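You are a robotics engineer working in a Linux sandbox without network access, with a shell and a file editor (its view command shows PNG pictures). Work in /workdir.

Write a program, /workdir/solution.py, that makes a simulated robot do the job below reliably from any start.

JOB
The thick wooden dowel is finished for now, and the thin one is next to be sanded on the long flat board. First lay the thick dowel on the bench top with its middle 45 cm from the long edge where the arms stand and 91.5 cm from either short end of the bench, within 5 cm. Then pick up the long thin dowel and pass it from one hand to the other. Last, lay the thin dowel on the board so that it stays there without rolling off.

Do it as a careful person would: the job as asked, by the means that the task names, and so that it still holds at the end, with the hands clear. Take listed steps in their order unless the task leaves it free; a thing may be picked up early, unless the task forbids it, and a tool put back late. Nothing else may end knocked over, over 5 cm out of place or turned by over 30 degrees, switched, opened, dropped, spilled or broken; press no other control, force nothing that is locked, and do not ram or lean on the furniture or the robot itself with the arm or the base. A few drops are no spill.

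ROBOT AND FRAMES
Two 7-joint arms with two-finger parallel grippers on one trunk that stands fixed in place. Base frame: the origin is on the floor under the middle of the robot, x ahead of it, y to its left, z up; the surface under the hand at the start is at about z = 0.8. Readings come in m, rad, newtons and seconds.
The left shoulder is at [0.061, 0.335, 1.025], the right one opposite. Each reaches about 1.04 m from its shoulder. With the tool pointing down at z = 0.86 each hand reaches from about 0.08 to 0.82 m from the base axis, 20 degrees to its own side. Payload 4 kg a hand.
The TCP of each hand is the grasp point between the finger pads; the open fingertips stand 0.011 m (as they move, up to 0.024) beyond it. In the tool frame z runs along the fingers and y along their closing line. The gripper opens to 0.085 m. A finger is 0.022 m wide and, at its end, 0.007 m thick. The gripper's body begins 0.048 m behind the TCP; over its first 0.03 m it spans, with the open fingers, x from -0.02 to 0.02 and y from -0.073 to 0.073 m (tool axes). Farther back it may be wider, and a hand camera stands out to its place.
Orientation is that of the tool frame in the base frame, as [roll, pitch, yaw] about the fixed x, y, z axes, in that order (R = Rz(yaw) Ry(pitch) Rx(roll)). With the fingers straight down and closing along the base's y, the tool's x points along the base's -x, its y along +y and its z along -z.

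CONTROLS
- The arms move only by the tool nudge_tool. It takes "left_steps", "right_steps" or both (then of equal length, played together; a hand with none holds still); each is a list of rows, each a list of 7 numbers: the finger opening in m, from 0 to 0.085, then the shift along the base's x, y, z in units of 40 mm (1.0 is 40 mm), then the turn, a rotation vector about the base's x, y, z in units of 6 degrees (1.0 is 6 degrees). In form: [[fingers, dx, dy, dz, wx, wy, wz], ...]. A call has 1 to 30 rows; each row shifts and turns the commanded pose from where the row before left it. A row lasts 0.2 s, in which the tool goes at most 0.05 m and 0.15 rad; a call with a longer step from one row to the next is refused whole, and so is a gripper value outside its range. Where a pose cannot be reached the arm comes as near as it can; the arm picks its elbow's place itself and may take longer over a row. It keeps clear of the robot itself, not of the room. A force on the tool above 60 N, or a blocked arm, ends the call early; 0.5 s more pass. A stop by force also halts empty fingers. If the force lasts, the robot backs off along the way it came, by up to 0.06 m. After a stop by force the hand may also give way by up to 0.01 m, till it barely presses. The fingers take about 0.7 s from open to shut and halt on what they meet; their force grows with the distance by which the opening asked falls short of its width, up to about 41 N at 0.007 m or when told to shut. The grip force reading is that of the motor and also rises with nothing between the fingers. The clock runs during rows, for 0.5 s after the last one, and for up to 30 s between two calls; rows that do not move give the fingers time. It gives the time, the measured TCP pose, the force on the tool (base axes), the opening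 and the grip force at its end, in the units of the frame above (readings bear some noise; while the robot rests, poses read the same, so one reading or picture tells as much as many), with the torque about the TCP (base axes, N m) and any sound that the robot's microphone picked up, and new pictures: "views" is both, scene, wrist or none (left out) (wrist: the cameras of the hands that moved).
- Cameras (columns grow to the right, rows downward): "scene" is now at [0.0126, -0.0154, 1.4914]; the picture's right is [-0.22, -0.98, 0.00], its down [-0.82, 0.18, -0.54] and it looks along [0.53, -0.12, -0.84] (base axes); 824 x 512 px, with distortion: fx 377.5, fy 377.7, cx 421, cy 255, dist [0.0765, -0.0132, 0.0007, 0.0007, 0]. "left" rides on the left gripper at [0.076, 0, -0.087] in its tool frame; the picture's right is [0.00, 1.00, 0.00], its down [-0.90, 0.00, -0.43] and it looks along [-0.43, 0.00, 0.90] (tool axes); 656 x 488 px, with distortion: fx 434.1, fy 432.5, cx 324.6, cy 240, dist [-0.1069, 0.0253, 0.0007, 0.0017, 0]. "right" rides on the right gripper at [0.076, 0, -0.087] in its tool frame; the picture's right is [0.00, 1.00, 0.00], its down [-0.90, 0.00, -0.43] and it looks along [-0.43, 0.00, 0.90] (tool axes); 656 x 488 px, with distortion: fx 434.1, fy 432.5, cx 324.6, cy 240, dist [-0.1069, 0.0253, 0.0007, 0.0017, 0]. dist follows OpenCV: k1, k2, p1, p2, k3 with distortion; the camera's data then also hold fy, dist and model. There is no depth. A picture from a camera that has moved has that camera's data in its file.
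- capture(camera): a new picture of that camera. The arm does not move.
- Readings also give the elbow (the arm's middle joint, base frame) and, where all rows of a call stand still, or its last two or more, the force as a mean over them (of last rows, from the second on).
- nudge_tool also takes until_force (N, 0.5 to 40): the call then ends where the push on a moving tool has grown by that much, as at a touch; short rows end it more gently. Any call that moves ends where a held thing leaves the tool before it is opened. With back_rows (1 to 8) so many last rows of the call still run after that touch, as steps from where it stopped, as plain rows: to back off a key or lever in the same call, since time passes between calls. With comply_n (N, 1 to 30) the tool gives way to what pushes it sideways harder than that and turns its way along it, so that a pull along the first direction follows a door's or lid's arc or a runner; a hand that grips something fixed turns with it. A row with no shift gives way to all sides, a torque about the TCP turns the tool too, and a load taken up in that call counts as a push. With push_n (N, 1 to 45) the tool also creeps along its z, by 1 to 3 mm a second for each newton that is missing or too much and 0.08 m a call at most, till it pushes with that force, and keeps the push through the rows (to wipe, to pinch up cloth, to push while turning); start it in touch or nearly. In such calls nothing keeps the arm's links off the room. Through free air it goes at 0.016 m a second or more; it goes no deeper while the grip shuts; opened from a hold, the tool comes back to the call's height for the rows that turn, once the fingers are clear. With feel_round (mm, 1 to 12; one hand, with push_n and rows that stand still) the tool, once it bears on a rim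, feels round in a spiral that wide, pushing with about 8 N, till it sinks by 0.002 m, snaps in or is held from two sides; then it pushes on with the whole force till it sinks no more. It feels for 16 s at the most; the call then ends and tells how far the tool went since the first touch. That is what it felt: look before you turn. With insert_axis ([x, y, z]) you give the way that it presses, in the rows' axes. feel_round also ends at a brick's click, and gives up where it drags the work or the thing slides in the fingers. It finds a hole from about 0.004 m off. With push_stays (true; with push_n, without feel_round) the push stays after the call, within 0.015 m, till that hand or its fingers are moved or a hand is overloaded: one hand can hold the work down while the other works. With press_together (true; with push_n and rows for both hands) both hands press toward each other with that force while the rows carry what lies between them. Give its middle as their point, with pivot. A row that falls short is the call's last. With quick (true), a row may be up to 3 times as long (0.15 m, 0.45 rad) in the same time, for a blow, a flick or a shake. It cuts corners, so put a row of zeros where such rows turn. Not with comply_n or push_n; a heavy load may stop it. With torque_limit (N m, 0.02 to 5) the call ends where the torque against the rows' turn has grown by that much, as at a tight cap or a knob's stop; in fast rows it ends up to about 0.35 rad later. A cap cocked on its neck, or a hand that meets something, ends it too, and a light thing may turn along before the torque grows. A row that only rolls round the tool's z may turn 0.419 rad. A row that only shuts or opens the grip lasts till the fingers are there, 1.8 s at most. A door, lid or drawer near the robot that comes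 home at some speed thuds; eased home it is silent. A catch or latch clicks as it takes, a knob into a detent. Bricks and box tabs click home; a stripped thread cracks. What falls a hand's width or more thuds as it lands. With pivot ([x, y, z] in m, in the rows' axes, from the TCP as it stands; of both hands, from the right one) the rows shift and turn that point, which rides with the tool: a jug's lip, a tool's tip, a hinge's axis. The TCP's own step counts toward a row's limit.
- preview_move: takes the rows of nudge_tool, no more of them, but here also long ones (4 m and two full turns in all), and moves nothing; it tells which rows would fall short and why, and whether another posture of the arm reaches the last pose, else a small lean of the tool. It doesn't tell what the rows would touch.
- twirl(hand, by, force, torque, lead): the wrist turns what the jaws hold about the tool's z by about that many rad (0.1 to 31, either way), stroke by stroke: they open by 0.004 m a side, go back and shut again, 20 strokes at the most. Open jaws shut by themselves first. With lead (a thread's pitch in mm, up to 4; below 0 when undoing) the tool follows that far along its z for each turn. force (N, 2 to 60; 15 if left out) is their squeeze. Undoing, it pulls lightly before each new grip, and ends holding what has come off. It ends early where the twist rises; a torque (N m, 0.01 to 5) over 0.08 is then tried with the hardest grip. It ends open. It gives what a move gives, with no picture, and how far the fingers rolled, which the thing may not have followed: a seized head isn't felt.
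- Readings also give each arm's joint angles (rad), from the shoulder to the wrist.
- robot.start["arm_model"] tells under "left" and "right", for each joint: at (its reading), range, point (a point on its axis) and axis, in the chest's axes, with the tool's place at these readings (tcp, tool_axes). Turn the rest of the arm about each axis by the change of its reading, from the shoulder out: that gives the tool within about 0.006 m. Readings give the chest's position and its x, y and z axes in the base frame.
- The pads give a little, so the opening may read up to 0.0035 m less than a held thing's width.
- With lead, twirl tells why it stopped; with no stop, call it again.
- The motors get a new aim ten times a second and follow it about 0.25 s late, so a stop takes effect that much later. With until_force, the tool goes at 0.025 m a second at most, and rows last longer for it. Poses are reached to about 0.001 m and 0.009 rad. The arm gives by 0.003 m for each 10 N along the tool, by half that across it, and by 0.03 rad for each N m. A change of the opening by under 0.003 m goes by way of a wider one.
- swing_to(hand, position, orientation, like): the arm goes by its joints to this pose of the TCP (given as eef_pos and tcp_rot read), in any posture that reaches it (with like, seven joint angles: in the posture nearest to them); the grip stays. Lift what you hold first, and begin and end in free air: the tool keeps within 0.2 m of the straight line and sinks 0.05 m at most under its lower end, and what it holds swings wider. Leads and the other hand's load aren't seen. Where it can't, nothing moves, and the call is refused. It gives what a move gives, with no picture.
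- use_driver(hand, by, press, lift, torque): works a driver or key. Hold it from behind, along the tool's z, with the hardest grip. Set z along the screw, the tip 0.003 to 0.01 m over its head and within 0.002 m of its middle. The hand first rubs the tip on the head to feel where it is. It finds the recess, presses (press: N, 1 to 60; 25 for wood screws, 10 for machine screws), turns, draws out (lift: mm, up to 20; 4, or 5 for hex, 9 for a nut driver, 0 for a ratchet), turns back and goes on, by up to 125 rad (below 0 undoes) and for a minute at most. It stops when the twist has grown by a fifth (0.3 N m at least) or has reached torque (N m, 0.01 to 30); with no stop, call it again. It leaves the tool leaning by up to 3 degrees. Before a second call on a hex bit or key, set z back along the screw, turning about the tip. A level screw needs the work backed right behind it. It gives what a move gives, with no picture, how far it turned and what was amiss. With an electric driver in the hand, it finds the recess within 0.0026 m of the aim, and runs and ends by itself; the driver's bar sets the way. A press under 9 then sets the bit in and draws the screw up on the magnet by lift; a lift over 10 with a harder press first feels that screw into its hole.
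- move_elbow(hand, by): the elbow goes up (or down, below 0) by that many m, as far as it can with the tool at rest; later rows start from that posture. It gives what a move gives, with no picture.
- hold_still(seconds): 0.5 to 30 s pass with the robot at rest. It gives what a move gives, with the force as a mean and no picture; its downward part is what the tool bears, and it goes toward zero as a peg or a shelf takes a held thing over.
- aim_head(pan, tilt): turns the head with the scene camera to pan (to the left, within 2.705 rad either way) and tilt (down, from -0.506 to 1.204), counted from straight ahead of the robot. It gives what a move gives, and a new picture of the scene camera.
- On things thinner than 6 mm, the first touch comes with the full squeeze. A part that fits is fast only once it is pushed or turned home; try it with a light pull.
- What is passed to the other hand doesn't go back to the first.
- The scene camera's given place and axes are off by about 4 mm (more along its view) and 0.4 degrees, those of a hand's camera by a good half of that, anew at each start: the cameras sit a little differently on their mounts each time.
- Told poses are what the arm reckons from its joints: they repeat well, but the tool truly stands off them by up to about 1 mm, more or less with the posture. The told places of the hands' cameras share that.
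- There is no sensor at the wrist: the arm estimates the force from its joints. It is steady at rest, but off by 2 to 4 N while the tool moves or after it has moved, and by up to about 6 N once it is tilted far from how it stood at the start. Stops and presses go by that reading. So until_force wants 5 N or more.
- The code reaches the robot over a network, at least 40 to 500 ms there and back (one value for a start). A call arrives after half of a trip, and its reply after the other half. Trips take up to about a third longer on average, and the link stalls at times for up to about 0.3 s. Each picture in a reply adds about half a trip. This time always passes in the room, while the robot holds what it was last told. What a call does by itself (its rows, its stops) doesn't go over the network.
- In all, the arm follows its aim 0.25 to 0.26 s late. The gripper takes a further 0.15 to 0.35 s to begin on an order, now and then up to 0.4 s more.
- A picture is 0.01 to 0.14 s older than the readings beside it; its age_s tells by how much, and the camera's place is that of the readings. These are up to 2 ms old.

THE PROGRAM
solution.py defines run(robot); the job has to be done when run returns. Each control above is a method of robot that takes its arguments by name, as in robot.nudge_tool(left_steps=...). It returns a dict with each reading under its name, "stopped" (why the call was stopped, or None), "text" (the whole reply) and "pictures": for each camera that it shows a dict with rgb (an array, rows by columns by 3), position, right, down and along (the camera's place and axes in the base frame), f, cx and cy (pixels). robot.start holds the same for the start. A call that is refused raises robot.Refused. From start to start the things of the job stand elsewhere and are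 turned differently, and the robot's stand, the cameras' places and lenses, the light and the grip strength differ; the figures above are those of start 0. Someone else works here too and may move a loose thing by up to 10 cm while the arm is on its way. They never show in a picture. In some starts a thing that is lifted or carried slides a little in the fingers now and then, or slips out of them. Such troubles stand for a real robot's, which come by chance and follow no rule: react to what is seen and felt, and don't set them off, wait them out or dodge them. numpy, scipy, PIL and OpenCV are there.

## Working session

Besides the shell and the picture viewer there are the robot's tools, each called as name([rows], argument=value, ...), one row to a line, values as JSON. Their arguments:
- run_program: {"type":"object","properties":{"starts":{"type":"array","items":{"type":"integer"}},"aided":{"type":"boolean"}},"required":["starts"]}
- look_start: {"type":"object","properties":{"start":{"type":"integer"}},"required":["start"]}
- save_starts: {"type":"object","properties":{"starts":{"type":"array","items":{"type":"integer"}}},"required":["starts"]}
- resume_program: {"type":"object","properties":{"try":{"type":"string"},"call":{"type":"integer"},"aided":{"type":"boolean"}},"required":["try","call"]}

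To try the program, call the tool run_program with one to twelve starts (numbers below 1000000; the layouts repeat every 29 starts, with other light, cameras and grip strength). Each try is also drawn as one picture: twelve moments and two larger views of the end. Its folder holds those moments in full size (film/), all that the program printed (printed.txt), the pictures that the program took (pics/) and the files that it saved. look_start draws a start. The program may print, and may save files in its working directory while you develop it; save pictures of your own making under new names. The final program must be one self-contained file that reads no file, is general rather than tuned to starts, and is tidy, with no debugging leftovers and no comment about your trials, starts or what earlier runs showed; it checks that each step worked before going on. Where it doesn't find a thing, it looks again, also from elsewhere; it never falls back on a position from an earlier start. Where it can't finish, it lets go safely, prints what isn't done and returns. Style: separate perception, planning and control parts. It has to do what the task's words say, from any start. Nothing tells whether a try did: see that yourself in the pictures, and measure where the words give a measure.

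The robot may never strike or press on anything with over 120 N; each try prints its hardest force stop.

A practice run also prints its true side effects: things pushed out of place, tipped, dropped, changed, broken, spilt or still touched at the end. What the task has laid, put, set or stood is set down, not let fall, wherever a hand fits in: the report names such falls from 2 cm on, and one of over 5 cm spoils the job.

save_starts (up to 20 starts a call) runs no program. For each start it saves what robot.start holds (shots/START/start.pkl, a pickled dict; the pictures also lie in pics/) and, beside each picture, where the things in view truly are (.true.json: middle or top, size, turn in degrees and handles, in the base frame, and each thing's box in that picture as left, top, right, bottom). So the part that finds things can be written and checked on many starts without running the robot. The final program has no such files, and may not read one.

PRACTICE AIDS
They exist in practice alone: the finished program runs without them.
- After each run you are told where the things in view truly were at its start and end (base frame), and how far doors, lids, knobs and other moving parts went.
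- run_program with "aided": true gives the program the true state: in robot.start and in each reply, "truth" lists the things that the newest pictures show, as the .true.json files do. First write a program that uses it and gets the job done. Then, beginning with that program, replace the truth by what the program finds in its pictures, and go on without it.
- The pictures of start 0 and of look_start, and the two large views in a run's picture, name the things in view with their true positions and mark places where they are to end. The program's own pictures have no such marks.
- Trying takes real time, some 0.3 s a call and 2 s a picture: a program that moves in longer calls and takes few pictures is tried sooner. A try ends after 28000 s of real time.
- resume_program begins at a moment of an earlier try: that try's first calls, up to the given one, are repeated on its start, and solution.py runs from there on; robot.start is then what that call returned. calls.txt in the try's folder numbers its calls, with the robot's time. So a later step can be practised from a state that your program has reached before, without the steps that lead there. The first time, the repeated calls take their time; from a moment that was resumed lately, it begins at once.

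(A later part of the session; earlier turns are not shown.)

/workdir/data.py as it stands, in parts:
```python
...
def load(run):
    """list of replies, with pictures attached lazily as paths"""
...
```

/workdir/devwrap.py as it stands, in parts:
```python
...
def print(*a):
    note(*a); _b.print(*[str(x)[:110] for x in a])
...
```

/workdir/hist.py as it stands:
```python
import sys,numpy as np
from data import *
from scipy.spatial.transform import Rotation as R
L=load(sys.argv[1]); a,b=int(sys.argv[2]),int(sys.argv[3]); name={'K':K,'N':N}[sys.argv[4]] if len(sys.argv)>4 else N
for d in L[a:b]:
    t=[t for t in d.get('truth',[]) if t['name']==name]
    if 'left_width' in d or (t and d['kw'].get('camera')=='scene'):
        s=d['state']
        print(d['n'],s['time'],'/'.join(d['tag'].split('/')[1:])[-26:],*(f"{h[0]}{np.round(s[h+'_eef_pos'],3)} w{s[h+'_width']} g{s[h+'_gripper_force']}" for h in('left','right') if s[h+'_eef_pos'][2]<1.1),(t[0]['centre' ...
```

run_program(starts=[1,5,20,12,10,7,13,22], aided=true)

```text
start 1: the program ran to its end; ended at 197 s after 113 calls; force stops 0; side effects: none; picture: runs/016_start1/film.png
truly, at the start (base frame, m): thick four-spot dowel middle [0.316, 0.078, 0.854], turned 92.0 degrees; bench top top [0.54, 0.045, 0.8], turned 90.0 degrees; thin dowel middle [0.51, -0.082, 0.808], turned -91.0 degrees; backer board top top [0.331, -0.032, 0.838], turned 93.0 degrees; backer board middle [0.331, -0.032, 0.819], turned 93.0 degrees; pencil middle [0.465, 0.5, 0.804], turned 114.0 degrees; drill speed switch middle [0.407, -0.572, 1.028], slid to 0.0 (shut 0.0, open 0.014); cordless drill middle [0.399, -0.558, 0.936], turned -62.0 degrees; coarse sanding block middle [0.57, 0.59, 0.816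], turned 102.0 degrees
truly, at the end (base frame, m): thick four-spot dowel middle [0.699, 0.036, 0.816], turned 90.0 degrees; bench top top [0.54, 0.045, 0.8], turned 90.0 degrees; thin dowel middle [0.326, 0.006, 0.846], turned -87.0 degrees; backer board top top [0.331, -0.032, 0.838], turned 93.0 degrees; drill speed switch middle [0.407, -0.572, 1.028], slid to 0.0 (shut 0.0, open 0.014); drill direction switch middle [0.401, -0.55, 0.962], slid to 0.006 (shut -0.006, open 0.006); cordless drill middle [0.399, -0.558, 0.936], turned -62.0 degrees; drill chuck middle [0.456, -0.665, 0.996], turned to 0.0 degrees (shut 0.0, open 360.0); battery pack middle [0.398, -0.556, 0.823], turned -62.0 degrees; pencil middle [0.465, 0.5, 0.804], turned 114.0 degrees; tape measure middle [0.34, 0.62, 0.833], turned 110.0 degrees; coarse sanding block middle [0.57, 0.59, 0.816], turned 102.0 degrees
truly, parts that move: drill speed switch slides from 0 (shut) to 14 (open) mm: 0 at the start, 0 to 0 on the way, 0 at the end; drill chuck turns from 0 (shut) to 360 (open) degrees: 0 at the start, 0 to 0 on the way, 0 at the end; drill direction switch slides from -6 (shut) to 6 (open) mm: 6 at the start, 6 to 6 on the way, 6 at the end
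Setback: the left hand does not hold the thick dowel
The job is done.

start 5: the program ran to its end; ended at 240 s after 136 calls; force stops 0; side effects: none; picture: runs/016_start5/film.png
truly, at the start (base frame, m): thick four-spot dowel middle [0.266, 0.078, 0.854], turned 92.0 degrees; bench top top [0.49, 0.045, 0.8], turned 90.0 degrees; thin dowel middle [0.484, -0.11, 0.808], turned -97.0 degrees; backer board top top [0.281, -0.032, 0.838], turned 93.0 degrees; pencil middle [0.415, 0.5, 0.804], turned 114.0 degrees; backer board middle [0.281, -0.032, 0.819], turned 93.0 degrees; cordless drill middle [0.349, -0.558, 0.936], turned -62.0 degrees; drill speed switch middle [0.357, -0.572, 1.028], slid to 0.0 (shut 0.0, open 0.014); battery pack middle [0.348, -0.556, 0.823], turned -62.0 degrees; coarse sanding block middle [0.52, 0.59, 0.816], turned 102.0 degrees; spare bar clamp middle [0.663, -0.638, 0.811], turned -80.0 degrees; spare bar clamp release lever middle [0.596, -0.574, 0.81], turned to -0.0 degrees (shut 0.0, open 22.0); spare bar clamp trigger middle [0.569, -0.609, 0.811], turned to -0.0 degrees (shut 0.0, open 24.0); drill chuck middle [0.406, -0.665, 0.996], turned to 0.0 degrees (shut 0.0, open 360.0)
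truly, at the end (base frame, m): thick four-spot dowel middle [0.65, 0.057, 0.816], turned 90.0 degrees; bench top top [0.49, 0.045, 0.8], turned 90.0 degrees; thin dowel middle [0.282, -0.011, 0.846], turned -87.0 degrees; backer board top top [0.281, -0.032, 0.838], turned 93.0 degrees; drill speed switch middle [0.357, -0.572, 1.028], slid to 0.0 (shut 0.0, open 0.014); cordless drill middle [0.349, -0.558, 0.936], turned -62.0 degrees; drill chuck middle [0.406, -0.665, 0.996], turned to 0.0 degrees (shut 0.0, open 360.0); pencil middle [0.415, 0.5, 0.804], turned 114.0 degrees; battery pack middle [0.348, -0.556, 0.823], turned -62.0 degrees; coarse sanding block middle [0.52, 0.59, 0.816], turned 102.0 degrees; tape measure middle [0.29, 0.62, 0.833], turned 110.0 degrees; spare bar clamp release lever middle [0.596, -0.574, 0.81], turned to -0.0 degrees (shut 0.0, open 22.0)
truly, parts that move: drill speed switch slides from 0 (shut) to 14 (open) mm: 0 at the start, 0 to 0 on the way, 0 at the end; spare bar clamp release lever turns from 0 (shut) to 22 (open) degrees: -0 at the start, -0 to -0 on the way, -0 at the end; spare bar clamp trigger turns from 0 (shut) to 24 (open) degrees: -0 at the start, -0 to -0 on the way, -0 at the end; drill chuck turns from 0 (shut) to 360 (open) degrees: 0 at the start, 0 to 0 on the way, 0 at the end; drill direction switch slides from -6 (shut) to 6 (open) mm: 6 at the start, 6 to 6 on the way, 6 at the end
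Setback: the left hand does not hold the thick dowel
The job is done.

start 20: the program ran to its end; ended at 220 s after 113 calls; force stops 0; side effects: none; picture: runs/016_start20/film.png
truly, at the start (base frame, m): thick four-spot dowel middle [0.216, 0.078, 0.854], turned 92.0 degrees; bench top top [0.44, 0.045, 0.8], turned 90.0 degrees; thin dowel middle [0.458, -0.144, 0.808], turned 98.0 degrees; backer board top top [0.231, -0.032, 0.838], turned 93.0 degrees; backer board middle [0.231, -0.032, 0.819], turned 93.0 degrees; pencil middle [0.365, 0.5, 0.804], turned 114.0 degrees; cordless drill middle [0.299, -0.558, 0.936], turned -62.0 degrees; drill speed switch middle [0.307, -0.572, 1.028], slid to 0.0 (shut 0.0, open 0.014)
truly, at the end (base frame, m): thick four-spot dowel middle [0.601, 0.044, 0.816], turned 90.0 degrees; bench top top [0.44, 0.045, 0.8], turned 90.0 degrees; thin dowel middle [0.232, -0.018, 0.846], turned 93.0 degrees; backer board top top [0.231, -0.032, 0.838], turned 93.0 degrees; drill direction switch middle [0.301, -0.55, 0.962], slid to 0.006 (shut -0.006, open 0.006); cordless drill middle [0.299, -0.558, 0.936], turned -62.0 degrees; pencil middle [0.365, 0.5, 0.804], turned 114.0 degrees; coarse sanding block middle [0.47, 0.59, 0.816], turned 102.0 degrees; battery pack middle [0.298, -0.556, 0.823], turned -62.0 degrees; spare bar clamp release lever middle [0.545, -0.575, 0.81], turned to -0.0 degrees (shut 0.0, open 22.0); spare bar clamp trigger middle [0.518, -0.609, 0.811], turned to -0.0 degrees (shut 0.0, open 24.0); spare bar clamp middle [0.613, -0.638, 0.811], turned -80.0 degrees
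truly, parts that move: drill speed switch slides from 0 (shut) to 14 (open) mm: 0 at the start, 0 to 0 on the way, 0 at the end; drill chuck turns from 0 (shut) to 360 (open) degrees: 0 at the start, 0 to 0 on the way, 0 at the end; spare bar clamp release lever turns from 0 (shut) to 22 (open) degrees: -0 at the start, -0 to -0 on the way, -0 at the end; spare bar clamp trigger turns from 0 (shut) to 24 (open) degrees: -0 at the start, -0 to -0 on the way, -0 at the end; drill direction switch slides from -6 (shut) to 6 (open) mm: 6 at the start, 6 to 6 on the way, 6 at the end; spare bar clamp sliding jaw slides from 0 (shut) to 155 (open) mm: 35 at the start, 35 to 35 on the way, 35 at the end
Setback: the left hand does not hold the thick dowel
The job is done.

start 12: the program ran to its end; ended at 264 s after 108 calls; force stops 0; side effects: rail was dropped, not set down; thick four-spot dowel was let fall 6 cm into its place; picture: runs/016_start12/film.png
truly, at the start (base frame, m): thick four-spot dowel middle [0.216, 0.078, 0.854], turned 92.0 degrees; bench top top [0.44, 0.045, 0.8], turned 90.0 degrees; thin dowel middle [0.438, -0.219, 0.808], turned -89.0 degrees; backer board top top [0.231, -0.032, 0.838], turned 93.0 degrees; spare bar clamp middle [0.613, -0.638, 0.811], turned -80.0 degrees; spare bar clamp release lever middle [0.546, -0.574, 0.81], turned to -0.0 degrees (shut 0.0, open 22.0); cordless drill middle [0.299, -0.558, 0.936], turned -62.0 degrees; drill speed switch middle [0.307, -0.572, 1.028], slid to 0.0 (shut 0.0, open 0.014); spare bar clamp trigger middle [0.519, -0.609, 0.811], turned to -0.0 degrees (shut 0.0, open 24.0); spare bar clamp sliding jaw middle [0.566, -0.621, 0.811], slid to 0.035 (shut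 0.0, open 0.155); battery pack middle [0.298, -0.556, 0.823], turned -62.0 degrees; drill chuck middle [0.356, -0.665, 0.996], turned to 0.0 degrees (shut 0.0, open 360.0); backer board middle [0.231, -0.032, 0.819], turned 93.0 degrees
truly, at the end (base frame, m): thick four-spot dowel middle [0.29, 0.01, 0.816], turned 93.0 degrees; bench top top [0.44, 0.045, 0.8], turned 90.0 degrees; thin dowel middle [0.438, -0.219, 0.808], turned -89.0 degrees; backer board top top [0.231, -0.032, 0.838], turned 93.0 degrees; drill speed switch middle [0.307, -0.572, 1.028], slid to 0.0 (shut 0.0, open 0.014); drill direction switch middle [0.302, -0.55, 0.962], slid to 0.006 (shut -0.006, open 0.006); cordless drill middle [0.299, -0.558, 0.936], turned -62.0 degrees; drill chuck middle [0.356, -0.665, 0.996], turned to 0.0 degrees (shut 0.0, open 360.0); pencil middle [0.365, 0.5, 0.804], turned 114.0 degrees; coarse sanding block middle [0.47, 0.59, 0.816], turned 102.0 degrees; battery pack middle [0.298, -0.556, 0.823], turned -62.0 degrees; spare bar clamp release lever middle [0.546, -0.574, 0.81], turned to -0.0 degrees (shut 0.0, open 22.0); spare bar clamp trigger middle [0.519, -0.609, 0.811], turned to -0.0 degrees (shut 0.0, open 24.0); spare bar clamp middle [0.613, -0.638, 0.811], turned -80.0 degrees
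truly, parts that move: spare bar clamp release lever turns from 0 (shut) to 22 (open) degrees: -0 at the start, -0 to -0 on the way, -0 at the end; drill speed switch slides from 0 (shut) to 14 (open) mm: 0 at the start, 0 to 0 on the way, 0 at the end; spare bar clamp trigger turns from 0 (shut) to 24 (open) degrees: -0 at the start, -0 to -0 on the way, -0 at the end; spare bar clamp sliding jaw slides from 0 (shut) to 155 (open) mm: 35 at the start, 35 to 35 on the way, 35 at the end; drill chuck turns from 0 (shut) to 360 (open) degrees: 0 at the start, 0 to 0 on the way, 0 at the end; drill direction switch slides from -6 (shut) to 6 (open) mm: 6 at the start, 6 to 6 on the way, 6 at the end
Setback: the left hand does not hold the thick dowel
Setback: no way was found to make room between the things
Setback: no way was found to make room between the things
Setback: no way was found to make room between the things
Setback: no way was found to make room between the things
Setback: no way was found to make room between the things
Setback: no way was found to make room between the things
Setback: no way was found to make room between the things
Setback: no way was found to make room between the things
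Setback: no way was found to make room between the things
Setback: no way was found to make room between the things
Setback: no way was found to make room between the things
Setback: no way was found to make room between the things
Setback: no way was found to make room between the things
Setback: no way was found to make room between the things
Not done: lay the thick dowel at its place on the bench; pass the thin dowel from one hand to the other; lay t

start 10: the program ran to its end; ended at 304 s after 178 calls; force stops 0; side effects: pencil was pushed out of place; picture: runs/016_start10/film.png
truly, at the start (base frame, m): thick four-spot dowel middle [0.266, 0.078, 0.854], turned 92.0 degrees; bench top top [0.49, 0.045, 0.8], turned 90.0 degrees; thin dowel middle [0.469, -0.11, 0.808], turned 87.0 degrees; backer board top top [0.281, -0.032, 0.838], turned 93.0 degrees; backer board middle [0.281, -0.032, 0.819], turned 93.0 degrees; drill speed switch middle [0.357, -0.572, 1.028], slid to 0.0 (shut 0.0, open 0.014); cordless drill middle [0.349, -0.558, 0.936], turned -62.0 degrees; battery pack middle [0.348, -0.556, 0.823], turned -62.0 degrees; spare bar clamp middle [0.663, -0.638, 0.811], turned -80.0 degrees; spare bar clamp release lever middle [0.596, -0.574, 0.81], turned to -0.0 degrees (shut 0.0, open 22.0)
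truly, at the end (base frame, m): thick four-spot dowel middle [0.646, 0.057, 0.816], turned 89.0 degrees; bench top top [0.49, 0.045, 0.8], turned 90.0 degrees; thin dowel middle [0.281, -0.011, 0.846], turned 94.0 degrees; backer board top top [0.281, -0.032, 0.838], turned 93.0 degrees; drill speed switch middle [0.357, -0.572, 1.028], slid to 0.0 (shut 0.0, open 0.014); drill direction switch middle [0.352, -0.55, 0.962], slid to 0.006 (shut -0.006, open 0.006); cordless drill middle [0.349, -0.558, 0.936], turned -62.0 degrees; drill chuck middle [0.406, -0.665, 0.996], turned to 0.0 degrees (shut 0.0, open 360.0); pencil middle [0.426, 0.506, 0.804], turned 122.0 degrees; battery pack middle [0.348, -0.556, 0.823], turned -62.0 degrees; coarse sanding block middle [0.52, 0.59, 0.816], turned 102.0 degrees; tape measure middle [0.29, 0.62, 0.833], turned 110.0 degrees; spare bar clamp release lever middle [0.596, -0.574, 0.81], turned to -0.0 degrees (shut 0.0, open 22.0)
truly, parts that move: drill speed switch slides from 0 (shut) to 14 (open) mm: 0 at the start, 0 to 0 on the way, 0 at the end; spare bar clamp release lever turns from 0 (shut) to 22 (open) degrees: -0 at the start, -0 to -0 on the way, -0 at the end; drill chuck turns from 0 (shut) to 360 (open) degrees: 0 at the start, 0 to 0 on the way, 0 at the end; drill direction switch slides from -6 (shut) to 6 (open) mm: 6 at the start, 6 to 6 on the way, 6 at the end
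Setback: the left hand does not hold the thick dowel
Setback: the left hand does not hold the thick dowel
Setback: the left hand does not hold the thick dowel
The job is done.

start 7: the program ran to its end; ended at 299 s after 179 calls; force stops 0; side effects: none; picture: runs/016_start7/film.png
truly, at the start (base frame, m): thick four-spot dowel middle [0.216, 0.128, 0.854], turned 92.0 degrees; bench top top [0.44, 0.095, 0.8], turned 90.0 degrees; thin dowel middle [0.456, -0.116, 0.808], turned -95.0 degrees; backer board top top [0.231, 0.018, 0.838], turned 93.0 degrees; pencil middle [0.365, 0.55, 0.804], turned 114.0 degrees; coarse sanding block middle [0.47, 0.64, 0.816], turned 102.0 degrees; backer board middle [0.231, 0.018, 0.819], turned 93.0 degrees; spare bar clamp middle [0.613, -0.588, 0.811], turned -80.0 degrees; fine sanding block middle [0.6, 0.68, 0.816], turned 82.0 degrees; cordless drill middle [0.299, -0.508, 0.936], turned -62.0 degrees; spare bar clamp release lever middle [0.546, -0.524, 0.81], turned to -0.0 degrees (shut 0.0, open 22.0); spare bar clamp trigger middle [0.519, -0.559, 0.811], turned to -0.0 degrees (shut 0.0, open 24.0); battery pack middle [0.298, -0.506, 0.823], turned -62.0 degrees; spare bar clamp sliding jaw middle [0.566, -0.571, 0.811], slid to 0.035 (shut 0.0, open 0.155)
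truly, at the end (base frame, m): thick four-spot dowel middle [0.6, 0.109, 0.816], turned 90.0 degrees; bench top top [0.44, 0.095, 0.8], turned 90.0 degrees; thin dowel middle [0.233, 0.042, 0.846], turned -87.0 degrees; backer board top top [0.231, 0.018, 0.838], turned 93.0 degrees; drill speed switch middle [0.307, -0.522, 1.028], slid to 0.0 (shut 0.0, open 0.014); drill direction switch middle [0.302, -0.5, 0.962], slid to 0.006 (shut -0.006, open 0.006); drill chuck middle [0.356, -0.615, 0.996], turned to 0.0 degrees (shut 0.0, open 360.0); cordless drill middle [0.299, -0.508, 0.936], turned -62.0 degrees; battery pack middle [0.298, -0.506, 0.823], turned -62.0 degrees; spare bar clamp release lever middle [0.546, -0.524, 0.81], turned to -0.0 degrees (shut 0.0, open 22.0); spare bar clamp trigger middle [0.519, -0.559, 0.811], turned to -0.0 degrees (shut 0.0, open 24.0); pencil middle [0.365, 0.55, 0.804], turned 114.0 degrees; spare bar clamp middle [0.613, -0.588, 0.811], turned -80.0 degrees; spare bar clamp sliding jaw middle [0.566, -0.571, 0.811], slid to 0.035 (shut 0.0, open 0.155); coarse sanding block middle [0.47, 0.64, 0.816], turned 102.0 degrees
truly, parts that move: spare bar clamp release lever turns from 0 (shut) to 22 (open) degrees: -0 at the start, -0 to -0 on the way, -0 at the end; spare bar clamp trigger turns from 0 (shut) to 24 (open) degrees: -0 at the start, -0 to -0 on the way, -0 at the end; spare bar clamp sliding jaw slides from 0 (shut) to 155 (open) mm: 35 at the start, 35 to 35 on the way, 35 at the end; drill speed switch slides from 0 (shut) to 14 (open) mm: 0 at the start, 0 to 0 on the way, 0 at the end; drill chuck turns from 0 (shut) to 360 (open) degrees: 0 at the start, 0 to 0 on the way, 0 at the end; drill direction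 switch slides from -6 (shut) to 6 (open) mm: 6 at the start, 6 to 6 on the way, 6 at the end
Setback: the right hand does not hold the thin dowel
Setback: the right hand does not hold the thin dowel
Setback: the left hand does not hold the thin dowel
The job is done.

start 13: the program ran to its end; ended at 306 s after 135 calls; force stops 0; side effects: none; picture: runs/016_start13/film.png
truly, at the start (base frame, m): thick four-spot dowel middle [0.266, 0.028, 0.854], turned 92.0 degrees; bench top top [0.49, -0.005, 0.8], turned 90.0 degrees; thin dowel middle [0.495, -0.237, 0.808], turned -89.0 degrees; backer board top top [0.281, -0.082, 0.838], turned 93.0 degrees; backer board middle [0.281, -0.082, 0.819], turned 93.0 degrees; cordless drill middle [0.349, -0.608, 0.936], turned -62.0 degrees; drill speed switch middle [0.357, -0.622, 1.028], slid to 0.0 (shut 0.0, open 0.014); battery pack middle [0.348, -0.606, 0.823], turned -62.0 degrees; spare bar clamp release lever middle [0.596, -0.624, 0.81], turned to -0.0 degrees (shut 0.0, open 22.0); spare bar clamp middle [0.663, -0.688, 0.811], turned -80.0 degrees; drill chuck middle [0.406, -0.715, 0.996], turned to 0.0 degrees (shut 0.0, open 360.0); spare bar clamp trigger middle [0.569, -0.659, 0.811], turned to -0.0 degrees (shut 0.0, open 24.0)
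truly, at the end (base frame, m): thick four-spot dowel middle [0.648, -0.011, 0.816], turned 90.0 degrees; bench top top [0.49, -0.005, 0.8], turned 90.0 degrees; thin dowel middle [0.281, -0.065, 0.846], turned -87.0 degrees; backer board top top [0.281, -0.082, 0.838], turned 93.0 degrees; drill speed switch middle [0.357, -0.622, 1.028], slid to 0.0 (shut 0.0, open 0.014); cordless drill middle [0.349, -0.608, 0.936], turned -62.0 degrees; drill chuck middle [0.406, -0.715, 0.996], turned to 0.0 degrees (shut 0.0, open 360.0); pencil middle [0.415, 0.45, 0.804], turned 114.0 degrees; coarse sanding block middle [0.52, 0.54, 0.816], turned 102.0 degrees; tape measure middle [0.29, 0.57, 0.833], turned 110.0 degrees; battery pack middle [0.348, -0.606, 0.823], turned -62.0 degrees
truly, parts that move: drill speed switch slides from 0 (shut) to 14 (open) mm: 0 at the start, 0 to 0 on the way, 0 at the end; spare bar clamp release lever turns from 0 (shut) to 22 (open) degrees: -0 at the start, -0 to -0 on the way, -0 at the end; drill chuck turns from 0 (shut) to 360 (open) degrees: 0 at the start, 0 to 0 on the way, 0 at the end; spare bar clamp trigger turns from 0 (shut) to 24 (open) degrees: -0 at the start, -0 to -0 on the way, -0 at the end; spare bar clamp sliding jaw slides from 0 (shut) to 155 (open) mm: 35 at the start, 35 to 35 on the way, 35 at the end; sander switch slides from 0 (shut) to 16 (open) mm: 0 at the start, 0 to 0 on the way, 0 at the end
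Setback: the left hand does not hold the thin dowel
The job is done.

start 22: the program ran to its end; ended at 272 s after 158 calls; force stops 0; side effects: none; picture: runs/016_start22/film.png
truly, at the start (base frame, m): thick four-spot dowel middle [0.266, 0.078, 0.854], turned 92.0 degrees; bench top top [0.49, 0.045, 0.8], turned 90.0 degrees; thin dowel middle [0.479, -0.065, 0.808], turned -83.0 degrees; backer board top top [0.281, -0.032, 0.838], turned 93.0 degrees; backer board middle [0.281, -0.032, 0.819], turned 93.0 degrees; drill speed switch middle [0.357, -0.572, 1.028], slid to 0.0 (shut 0.0, open 0.014); cordless drill middle [0.349, -0.558, 0.936], turned -62.0 degrees; pencil middle [0.415, 0.5, 0.804], turned 114.0 degrees
truly, at the end (base frame, m): thick four-spot dowel middle [0.648, 0.04, 0.816], turned 90.0 degrees; bench top top [0.49, 0.045, 0.8], turned 90.0 degrees; thin dowel middle [0.282, -0.014, 0.846], turned -87.0 degrees; backer board top top [0.281, -0.032, 0.838], turned 93.0 degrees; drill speed switch middle [0.357, -0.572, 1.028], slid to 0.0 (shut 0.0, open 0.014); cordless drill middle [0.349, -0.558, 0.936], turned -62.0 degrees; drill chuck middle [0.406, -0.665, 0.996], turned to 0.0 degrees (shut 0.0, open 360.0); pencil middle [0.415, 0.5, 0.804], turned 114.0 degrees; battery pack middle [0.348, -0.556, 0.823], turned -62.0 degrees; coarse sanding block middle [0.52, 0.59, 0.816], turned 102.0 degrees; tape measure middle [0.29, 0.62, 0.833], turned 110.0 degrees; spare bar clamp release lever middle [0.596, -0.574, 0.81], turned to -0.0 degrees (shut 0.0, open 22.0)
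truly, parts that move: drill speed switch slides from 0 (shut) to 14 (open) mm: 0 at the start, 0 to 0 on the way, 0 at the end; drill chuck turns from 0 (shut) to 360 (open) degrees: 0 at the start, 0 to 0 on the way, 0 at the end; spare bar clamp release lever turns from 0 (shut) to 22 (open) degrees: -0 at the start, -0 to -0 on the way, -0 at the end
Setback: the right hand does not hold the thin dowel
Setback: the left hand does not hold the thin dowel
The job is done.
```

```bash
cd /workdir && python rep.py runs/016_* | sed 's/advance\///g; s/| \[[0-9]*\] support -\?0.000[0-9]//g; s/| \[[0-9]*\] level G([^)]*)//g; s/Setback: //g' | grep -v "^   stop\|worst" | cut -c1-620; python hist.py runs/016_start10 20 112 K | grep -v "survey\|locate" | cut -c1-140; python - <<'E'
from data import *
L=load('runs/016_start10')
prev=None
for d in L:
    for t in d.get('truth',[]):
        if t['name']=='pencil' and (t['centre'],t['yaw'])!=prev: prev=(t['centre'],t['yaw']); print(d['n'],d['tag'],prev)
E
```

```text
== runs/016_start1 grip 29.6 t 196.2 min elbow z 1.1618 1.3509 q7 -2.595 -2.049
   [0] plan 1 [('lay_thick', 'N', -0.035)] None None  | [18] found board [0.3367, -0.0316, 0.819, 91.01, 0.0] err [ 0.1  5.7  0.  -2. ] lay_thick/pick/locate/look/view | [24] injected drop | [24] the left hand does not hold the thick dowel  | [67] support 0.0012   | [113] The job is done.
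== runs/016_start10 grip 27.4 t 303.4 min elbow z 1.245 1.3678 q7 -2.751 -2.08
   [0] plan 10 [('lay_thick', 'B', 0.035)] None None  | [23] injected drop | [23] the left hand does not hold the thick dowel | [31] make room [('thick dowel', -0.025), ('thin dowel', 0.045)]   | [67] the left hand does not hold the thick dowel  | [90] the left hand does not hold the thick dowel     | [178] The job is done.
== runs/016_start12 grip 42.9 t 263.2 min elbow z 1.367 1.3541 q7 -2.896 -1.344
   [0] plan 12 [('lay_thick', 'N', -0.02)] None None  | [18] found board [0.2373, -0.0297, 0.819, 92.03, 0.0] err [ 2.   6.4  0.  -1. ] lay_thick/pick/locate/look/view | [18] found thick dowel None lay_thick/pick/locate/look/view | [23] found board [0.2397, -0.0276, 0.819, 91.68, 0.0] err [ 3.9  8.9  0.  -1.3] lay_thick/pick/locate/look_around/view | [30] injected drop | [30] the left hand does not hold the thick dowel | [38] found board [0.2408, -0.0276, 0.819, 92.88, 0.0] err [ 3.9 10.   0.  -0.1] review/survey/look_around/view | [38] make room [('thick dowel', 0.05)] | [38] no way was found to make room betwee
== runs/016_start13 grip 32.1 t 303.4 min elbow z 1.2141 1.3541 q7 -2.848 -1.922
   [0] plan 13 [('lay_thin', 'B', 0.06)] None None  | [18] found board [0.2891, -0.0834, 0.819, 91.39, 0.0] err [-1.8  8.   0.  -1.6] lay_thick/pick/locate/look/view    | [66] injected drop | [66] the left hand does not hold the thin dowel | [74] make room [('thin dowel', 0.035), ('thick dowel', 0.045)]   | [135] The job is done.
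== runs/016_start20 grip 29.4 t 219.4 min elbow z 1.1929 1.3751 q7 -2.878 -2.079
   [0] plan 20 [('lay_thick', 'N', 0.01)] None None  | [25] injected drop | [25] the left hand does not hold the thick dowel     | [113] The job is done.
   moved 25 lay_thick/bring_over/carry/move/nudge_tool thick four-spot dowel [0.555 0.03  0.816] [0.675 0.034 0.816] 92.0 37
   moved 26 review/survey/park/rise thick four-spot dowel [0.675 0.034 0.816] [0.686 0.034 0.816] 92.0 4
== runs/016_start22 grip 27.6 t 271.8 min elbow z 1.2411 1.3559 q7 -2.786 -2.093
   [0] plan 22 [('pass_thin', 'N', -0.005), ('lay_thin', 'B', 0.09)] None None   | [54] injected drop | [54] the right hand does not hold the thin dowel    | [89] injected drop | [89] the left hand does not hold the thin dowel | [97] make room [('thin dowel', 0.02), ('thick dowel', 0.045)]   | [158] The job is done.
== runs/016_start5 grip 32.3 t 239.6 min elbow z 1.2469 1.366 q7 -2.77 -2.176
   [0] plan 5 [('lay_thick', 'N', -0.01)] None None  | [25] injected drop | [25] the left hand does not hold the thick dowel | [33] make room [('thick dowel', 0.025), ('thin dowel', 0.045)]      | [136] The job is done.
   moved 25 lay_thick/bring_over/carry/move/nudge_tool thick four-spot dowel [0.42  0.01  0.818] [0.357 0.011 0.816] 90.0 63
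== runs/016_start7 grip 28.5 t 298.8 min elbow z 1.292 1.3661 q7 -2.852 -2.293
   [0] plan 7 [('lay_thin', 'B', 0.075)] None None | [15] support 0.0023  | [52] the right hand does not hold the thin dowel  | [74] the right hand does not hold the thin dowel    | [110] injected drop | [110] the left hand does not hold the thin dowel | [118] make room [('thin dowel', 0.025), ('thick dowel', 0.045)]   | [179] The job is done.
20 57.8 dvance/lay_thick/pick/grip l[0.266 0.087 0.865] w0.0317 g26.9 ([0.267, 0.078, 0.854], 92.0, 0)
21 58.9 /lay_thick/lift/carry/move l[0.266 0.087 0.89 ] w0.0317 g27.1 ([0.267, 0.078, 0.879], 92.0, 0)
22 60.7 over/carry/move/nudge_tool l[0.358 0.059 0.89 ] w0.0379 g0.1 ([0.436, 0.064, 0.816], 91.0, 56)
23 62.3 over/carry/move/nudge_tool l[0.358 0.059 0.89 ] w0.0 g21.8 ([0.439, 0.064, 0.816], 91.0, 70)
32 78.7 e_room/make_room/pick/move l[0.434 0.349 0.917] w0.0725 g0.1 ([0.439, 0.064, 0.816], 91.0, 70)
36 83.7 om/make_room/pick/approach l[0.435 0.348 0.834] w0.0444 g0.1 ([0.439, 0.064, 0.816], 91.0, 70)
37 86.1 m/make_room/pick/feel_down l[0.435 0.349 0.822] w0.0444 g0.2 ([0.439, 0.064, 0.816], 91.0, 70)
41 88.4 e_room/make_room/pick/move l[0.436 0.352 0.828] w0.0444 g0.0 ([0.439, 0.064, 0.816], 91.0, 70)
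42 90.0 e_room/make_room/pick/grip l[0.436 0.352 0.828] w0.0317 g27.1 ([0.44, 0.064, 0.816], 91.0, 69)
43 91.7 ke_room/make_room/approach l[0.41  0.352 0.828] w0.0317 g26.8 ([0.418, 0.064, 0.816], 92.0, 69)
44 93.5 oom/make_room/release/grip l[0.41  0.352 0.829] w0.0379 g0.1 ([0.418, 0.064, 0.816], 92.0, 67)
45 95.1 oom/make_room/release/grip l[0.41  0.352 0.829] w0.0571 g0.0 ([0.418, 0.064, 0.816], 92.0, 67)
46 98.0 oom/make_room/release/rise l[0.409 0.352 0.95 ] w0.0571 g0.0 ([0.418, 0.064, 0.816], 92.0, 67)
54 111.7 dvance/lay_thick/pick/move l[0.418 0.067 0.917] w0.072 g0.0 ([0.418, 0.064, 0.816], 92.0, 67)
58 117.0 ce/lay_thick/pick/approach l[0.418 0.07  0.834] w0.0492 g0.0 ([0.418, 0.064, 0.816], 92.0, 67)
59 119.6 e/lay_thick/pick/feel_down l[0.418 0.07  0.821] w0.0492 g0.4 ([0.418, 0.064, 0.816], 92.0, 67)
63 121.8 dvance/lay_thick/pick/move l[0.418 0.071 0.828] w0.0492 g0.0 ([0.418, 0.064, 0.816], 92.0, 67)
64 123.4 dvance/lay_thick/pick/grip l[0.418 0.07  0.828] w0.0317 g26.7 ([0.418, 0.064, 0.816], 92.0, 67)
65 125.6 /lay_thick/lift/carry/move l[0.418 0.07  0.889] w0.0317 g26.7 ([0.418, 0.064, 0.877], 92.0, 68)
66 127.0 hick/bring_over/carry/move l[0.476 0.053 0.889] w0.0317 g26.7 ([0.476, 0.047, 0.878], 91.0, 67)
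67 129.9 hick/bring_over/carry/move l[0.646 0.06  0.89 ] w0.0257 g1.8 ([0.647, 0.055, 0.816], 90.0, 66)
68 131.0 let_go/feel_down l[0.646 0.06  0.888] w0.0 g20.9 ([0.647, 0.055, 0.816], 90.0, 66)
69 132.8 let_go/release/grip l[0.646 0.06  0.888] w0.006 g0.1 ([0.647, 0.055, 0.816], 90.0, 66)
70 134.6 let_go/release/grip l[0.646 0.06  0.888] w0.0247 g0.1 ([0.647, 0.055, 0.816], 90.0, 66)
71 136.4 let_go/release/rise l[0.646 0.06  0.95 ] w0.0247 g0.1 ([0.647, 0.055, 0.816], 90.0, 66)
79 152.5 dvance/lay_thick/pick/move l[0.647 0.059 0.917] w0.0725 g0.1 ([0.647, 0.055, 0.816], 90.0, 66)
83 157.4 ce/lay_thick/pick/approach l[0.647 0.059 0.834] w0.0725 g0.0 ([0.647, 0.055, 0.816], 90.0, 66)
84 160.7 e/lay_thick/pick/feel_down l[0.648 0.059 0.815] w0.0725 g0.1 ([0.647, 0.055, 0.816], 90.0, 66)
88 165.0 dvance/lay_thick/pick/move l[0.647 0.059 0.828] w0.0725 g0.0 ([0.647, 0.055, 0.816], 90.0, 66)
89 166.6 dvance/lay_thick/pick/grip l[0.646 0.059 0.827] w0.0317 g26.8 ([0.646, 0.055, 0.816], 90.0, 66)
90 169.1 /lay_thick/lift/carry/move l[0.647 0.059 0.89 ] w0.0 g22.1 ([0.647, 0.054, 0.816], 90.0, 67)
99 186.9 dvance/lay_thick/pick/move l[0.647 0.058 0.918] w0.072 g0.1 ([0.647, 0.054, 0.816], 90.0, 67)
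103 192.3 ce/lay_thick/pick/approach l[0.648 0.059 0.834] w0.072 g0.0 ([0.647, 0.054, 0.816], 90.0, 67)
104 195.7 e/lay_thick/pick/feel_down l[0.648 0.059 0.815] w0.072 g0.0 ([0.647, 0.054, 0.816], 90.0, 67)
108 199.7 dvance/lay_thick/pick/move l[0.647 0.058 0.828] w0.072 g0.1 ([0.647, 0.054, 0.816], 90.0, 67)
109 201.7 dvance/lay_thick/pick/grip l[0.647 0.058 0.827] w0.0317 g26.5 ([0.647, 0.054, 0.816], 90.0, 67)
110 203.9 /lay_thick/lift/carry/move l[0.647 0.058 0.89 ] w0.0317 g26.6 ([0.647, 0.055, 0.878], 90.0, 67)
111 204.9 hick/bring_over/carry/move l[0.646 0.059 0.89 ] w0.0317 g26.1 ([0.647, 0.055, 0.879], 90.0, 67)
2 review/survey/park ([0.415, 0.5, 0.804], 114.0)
26 review/survey/park ([0.426, 0.506, 0.804], 122.0)
```

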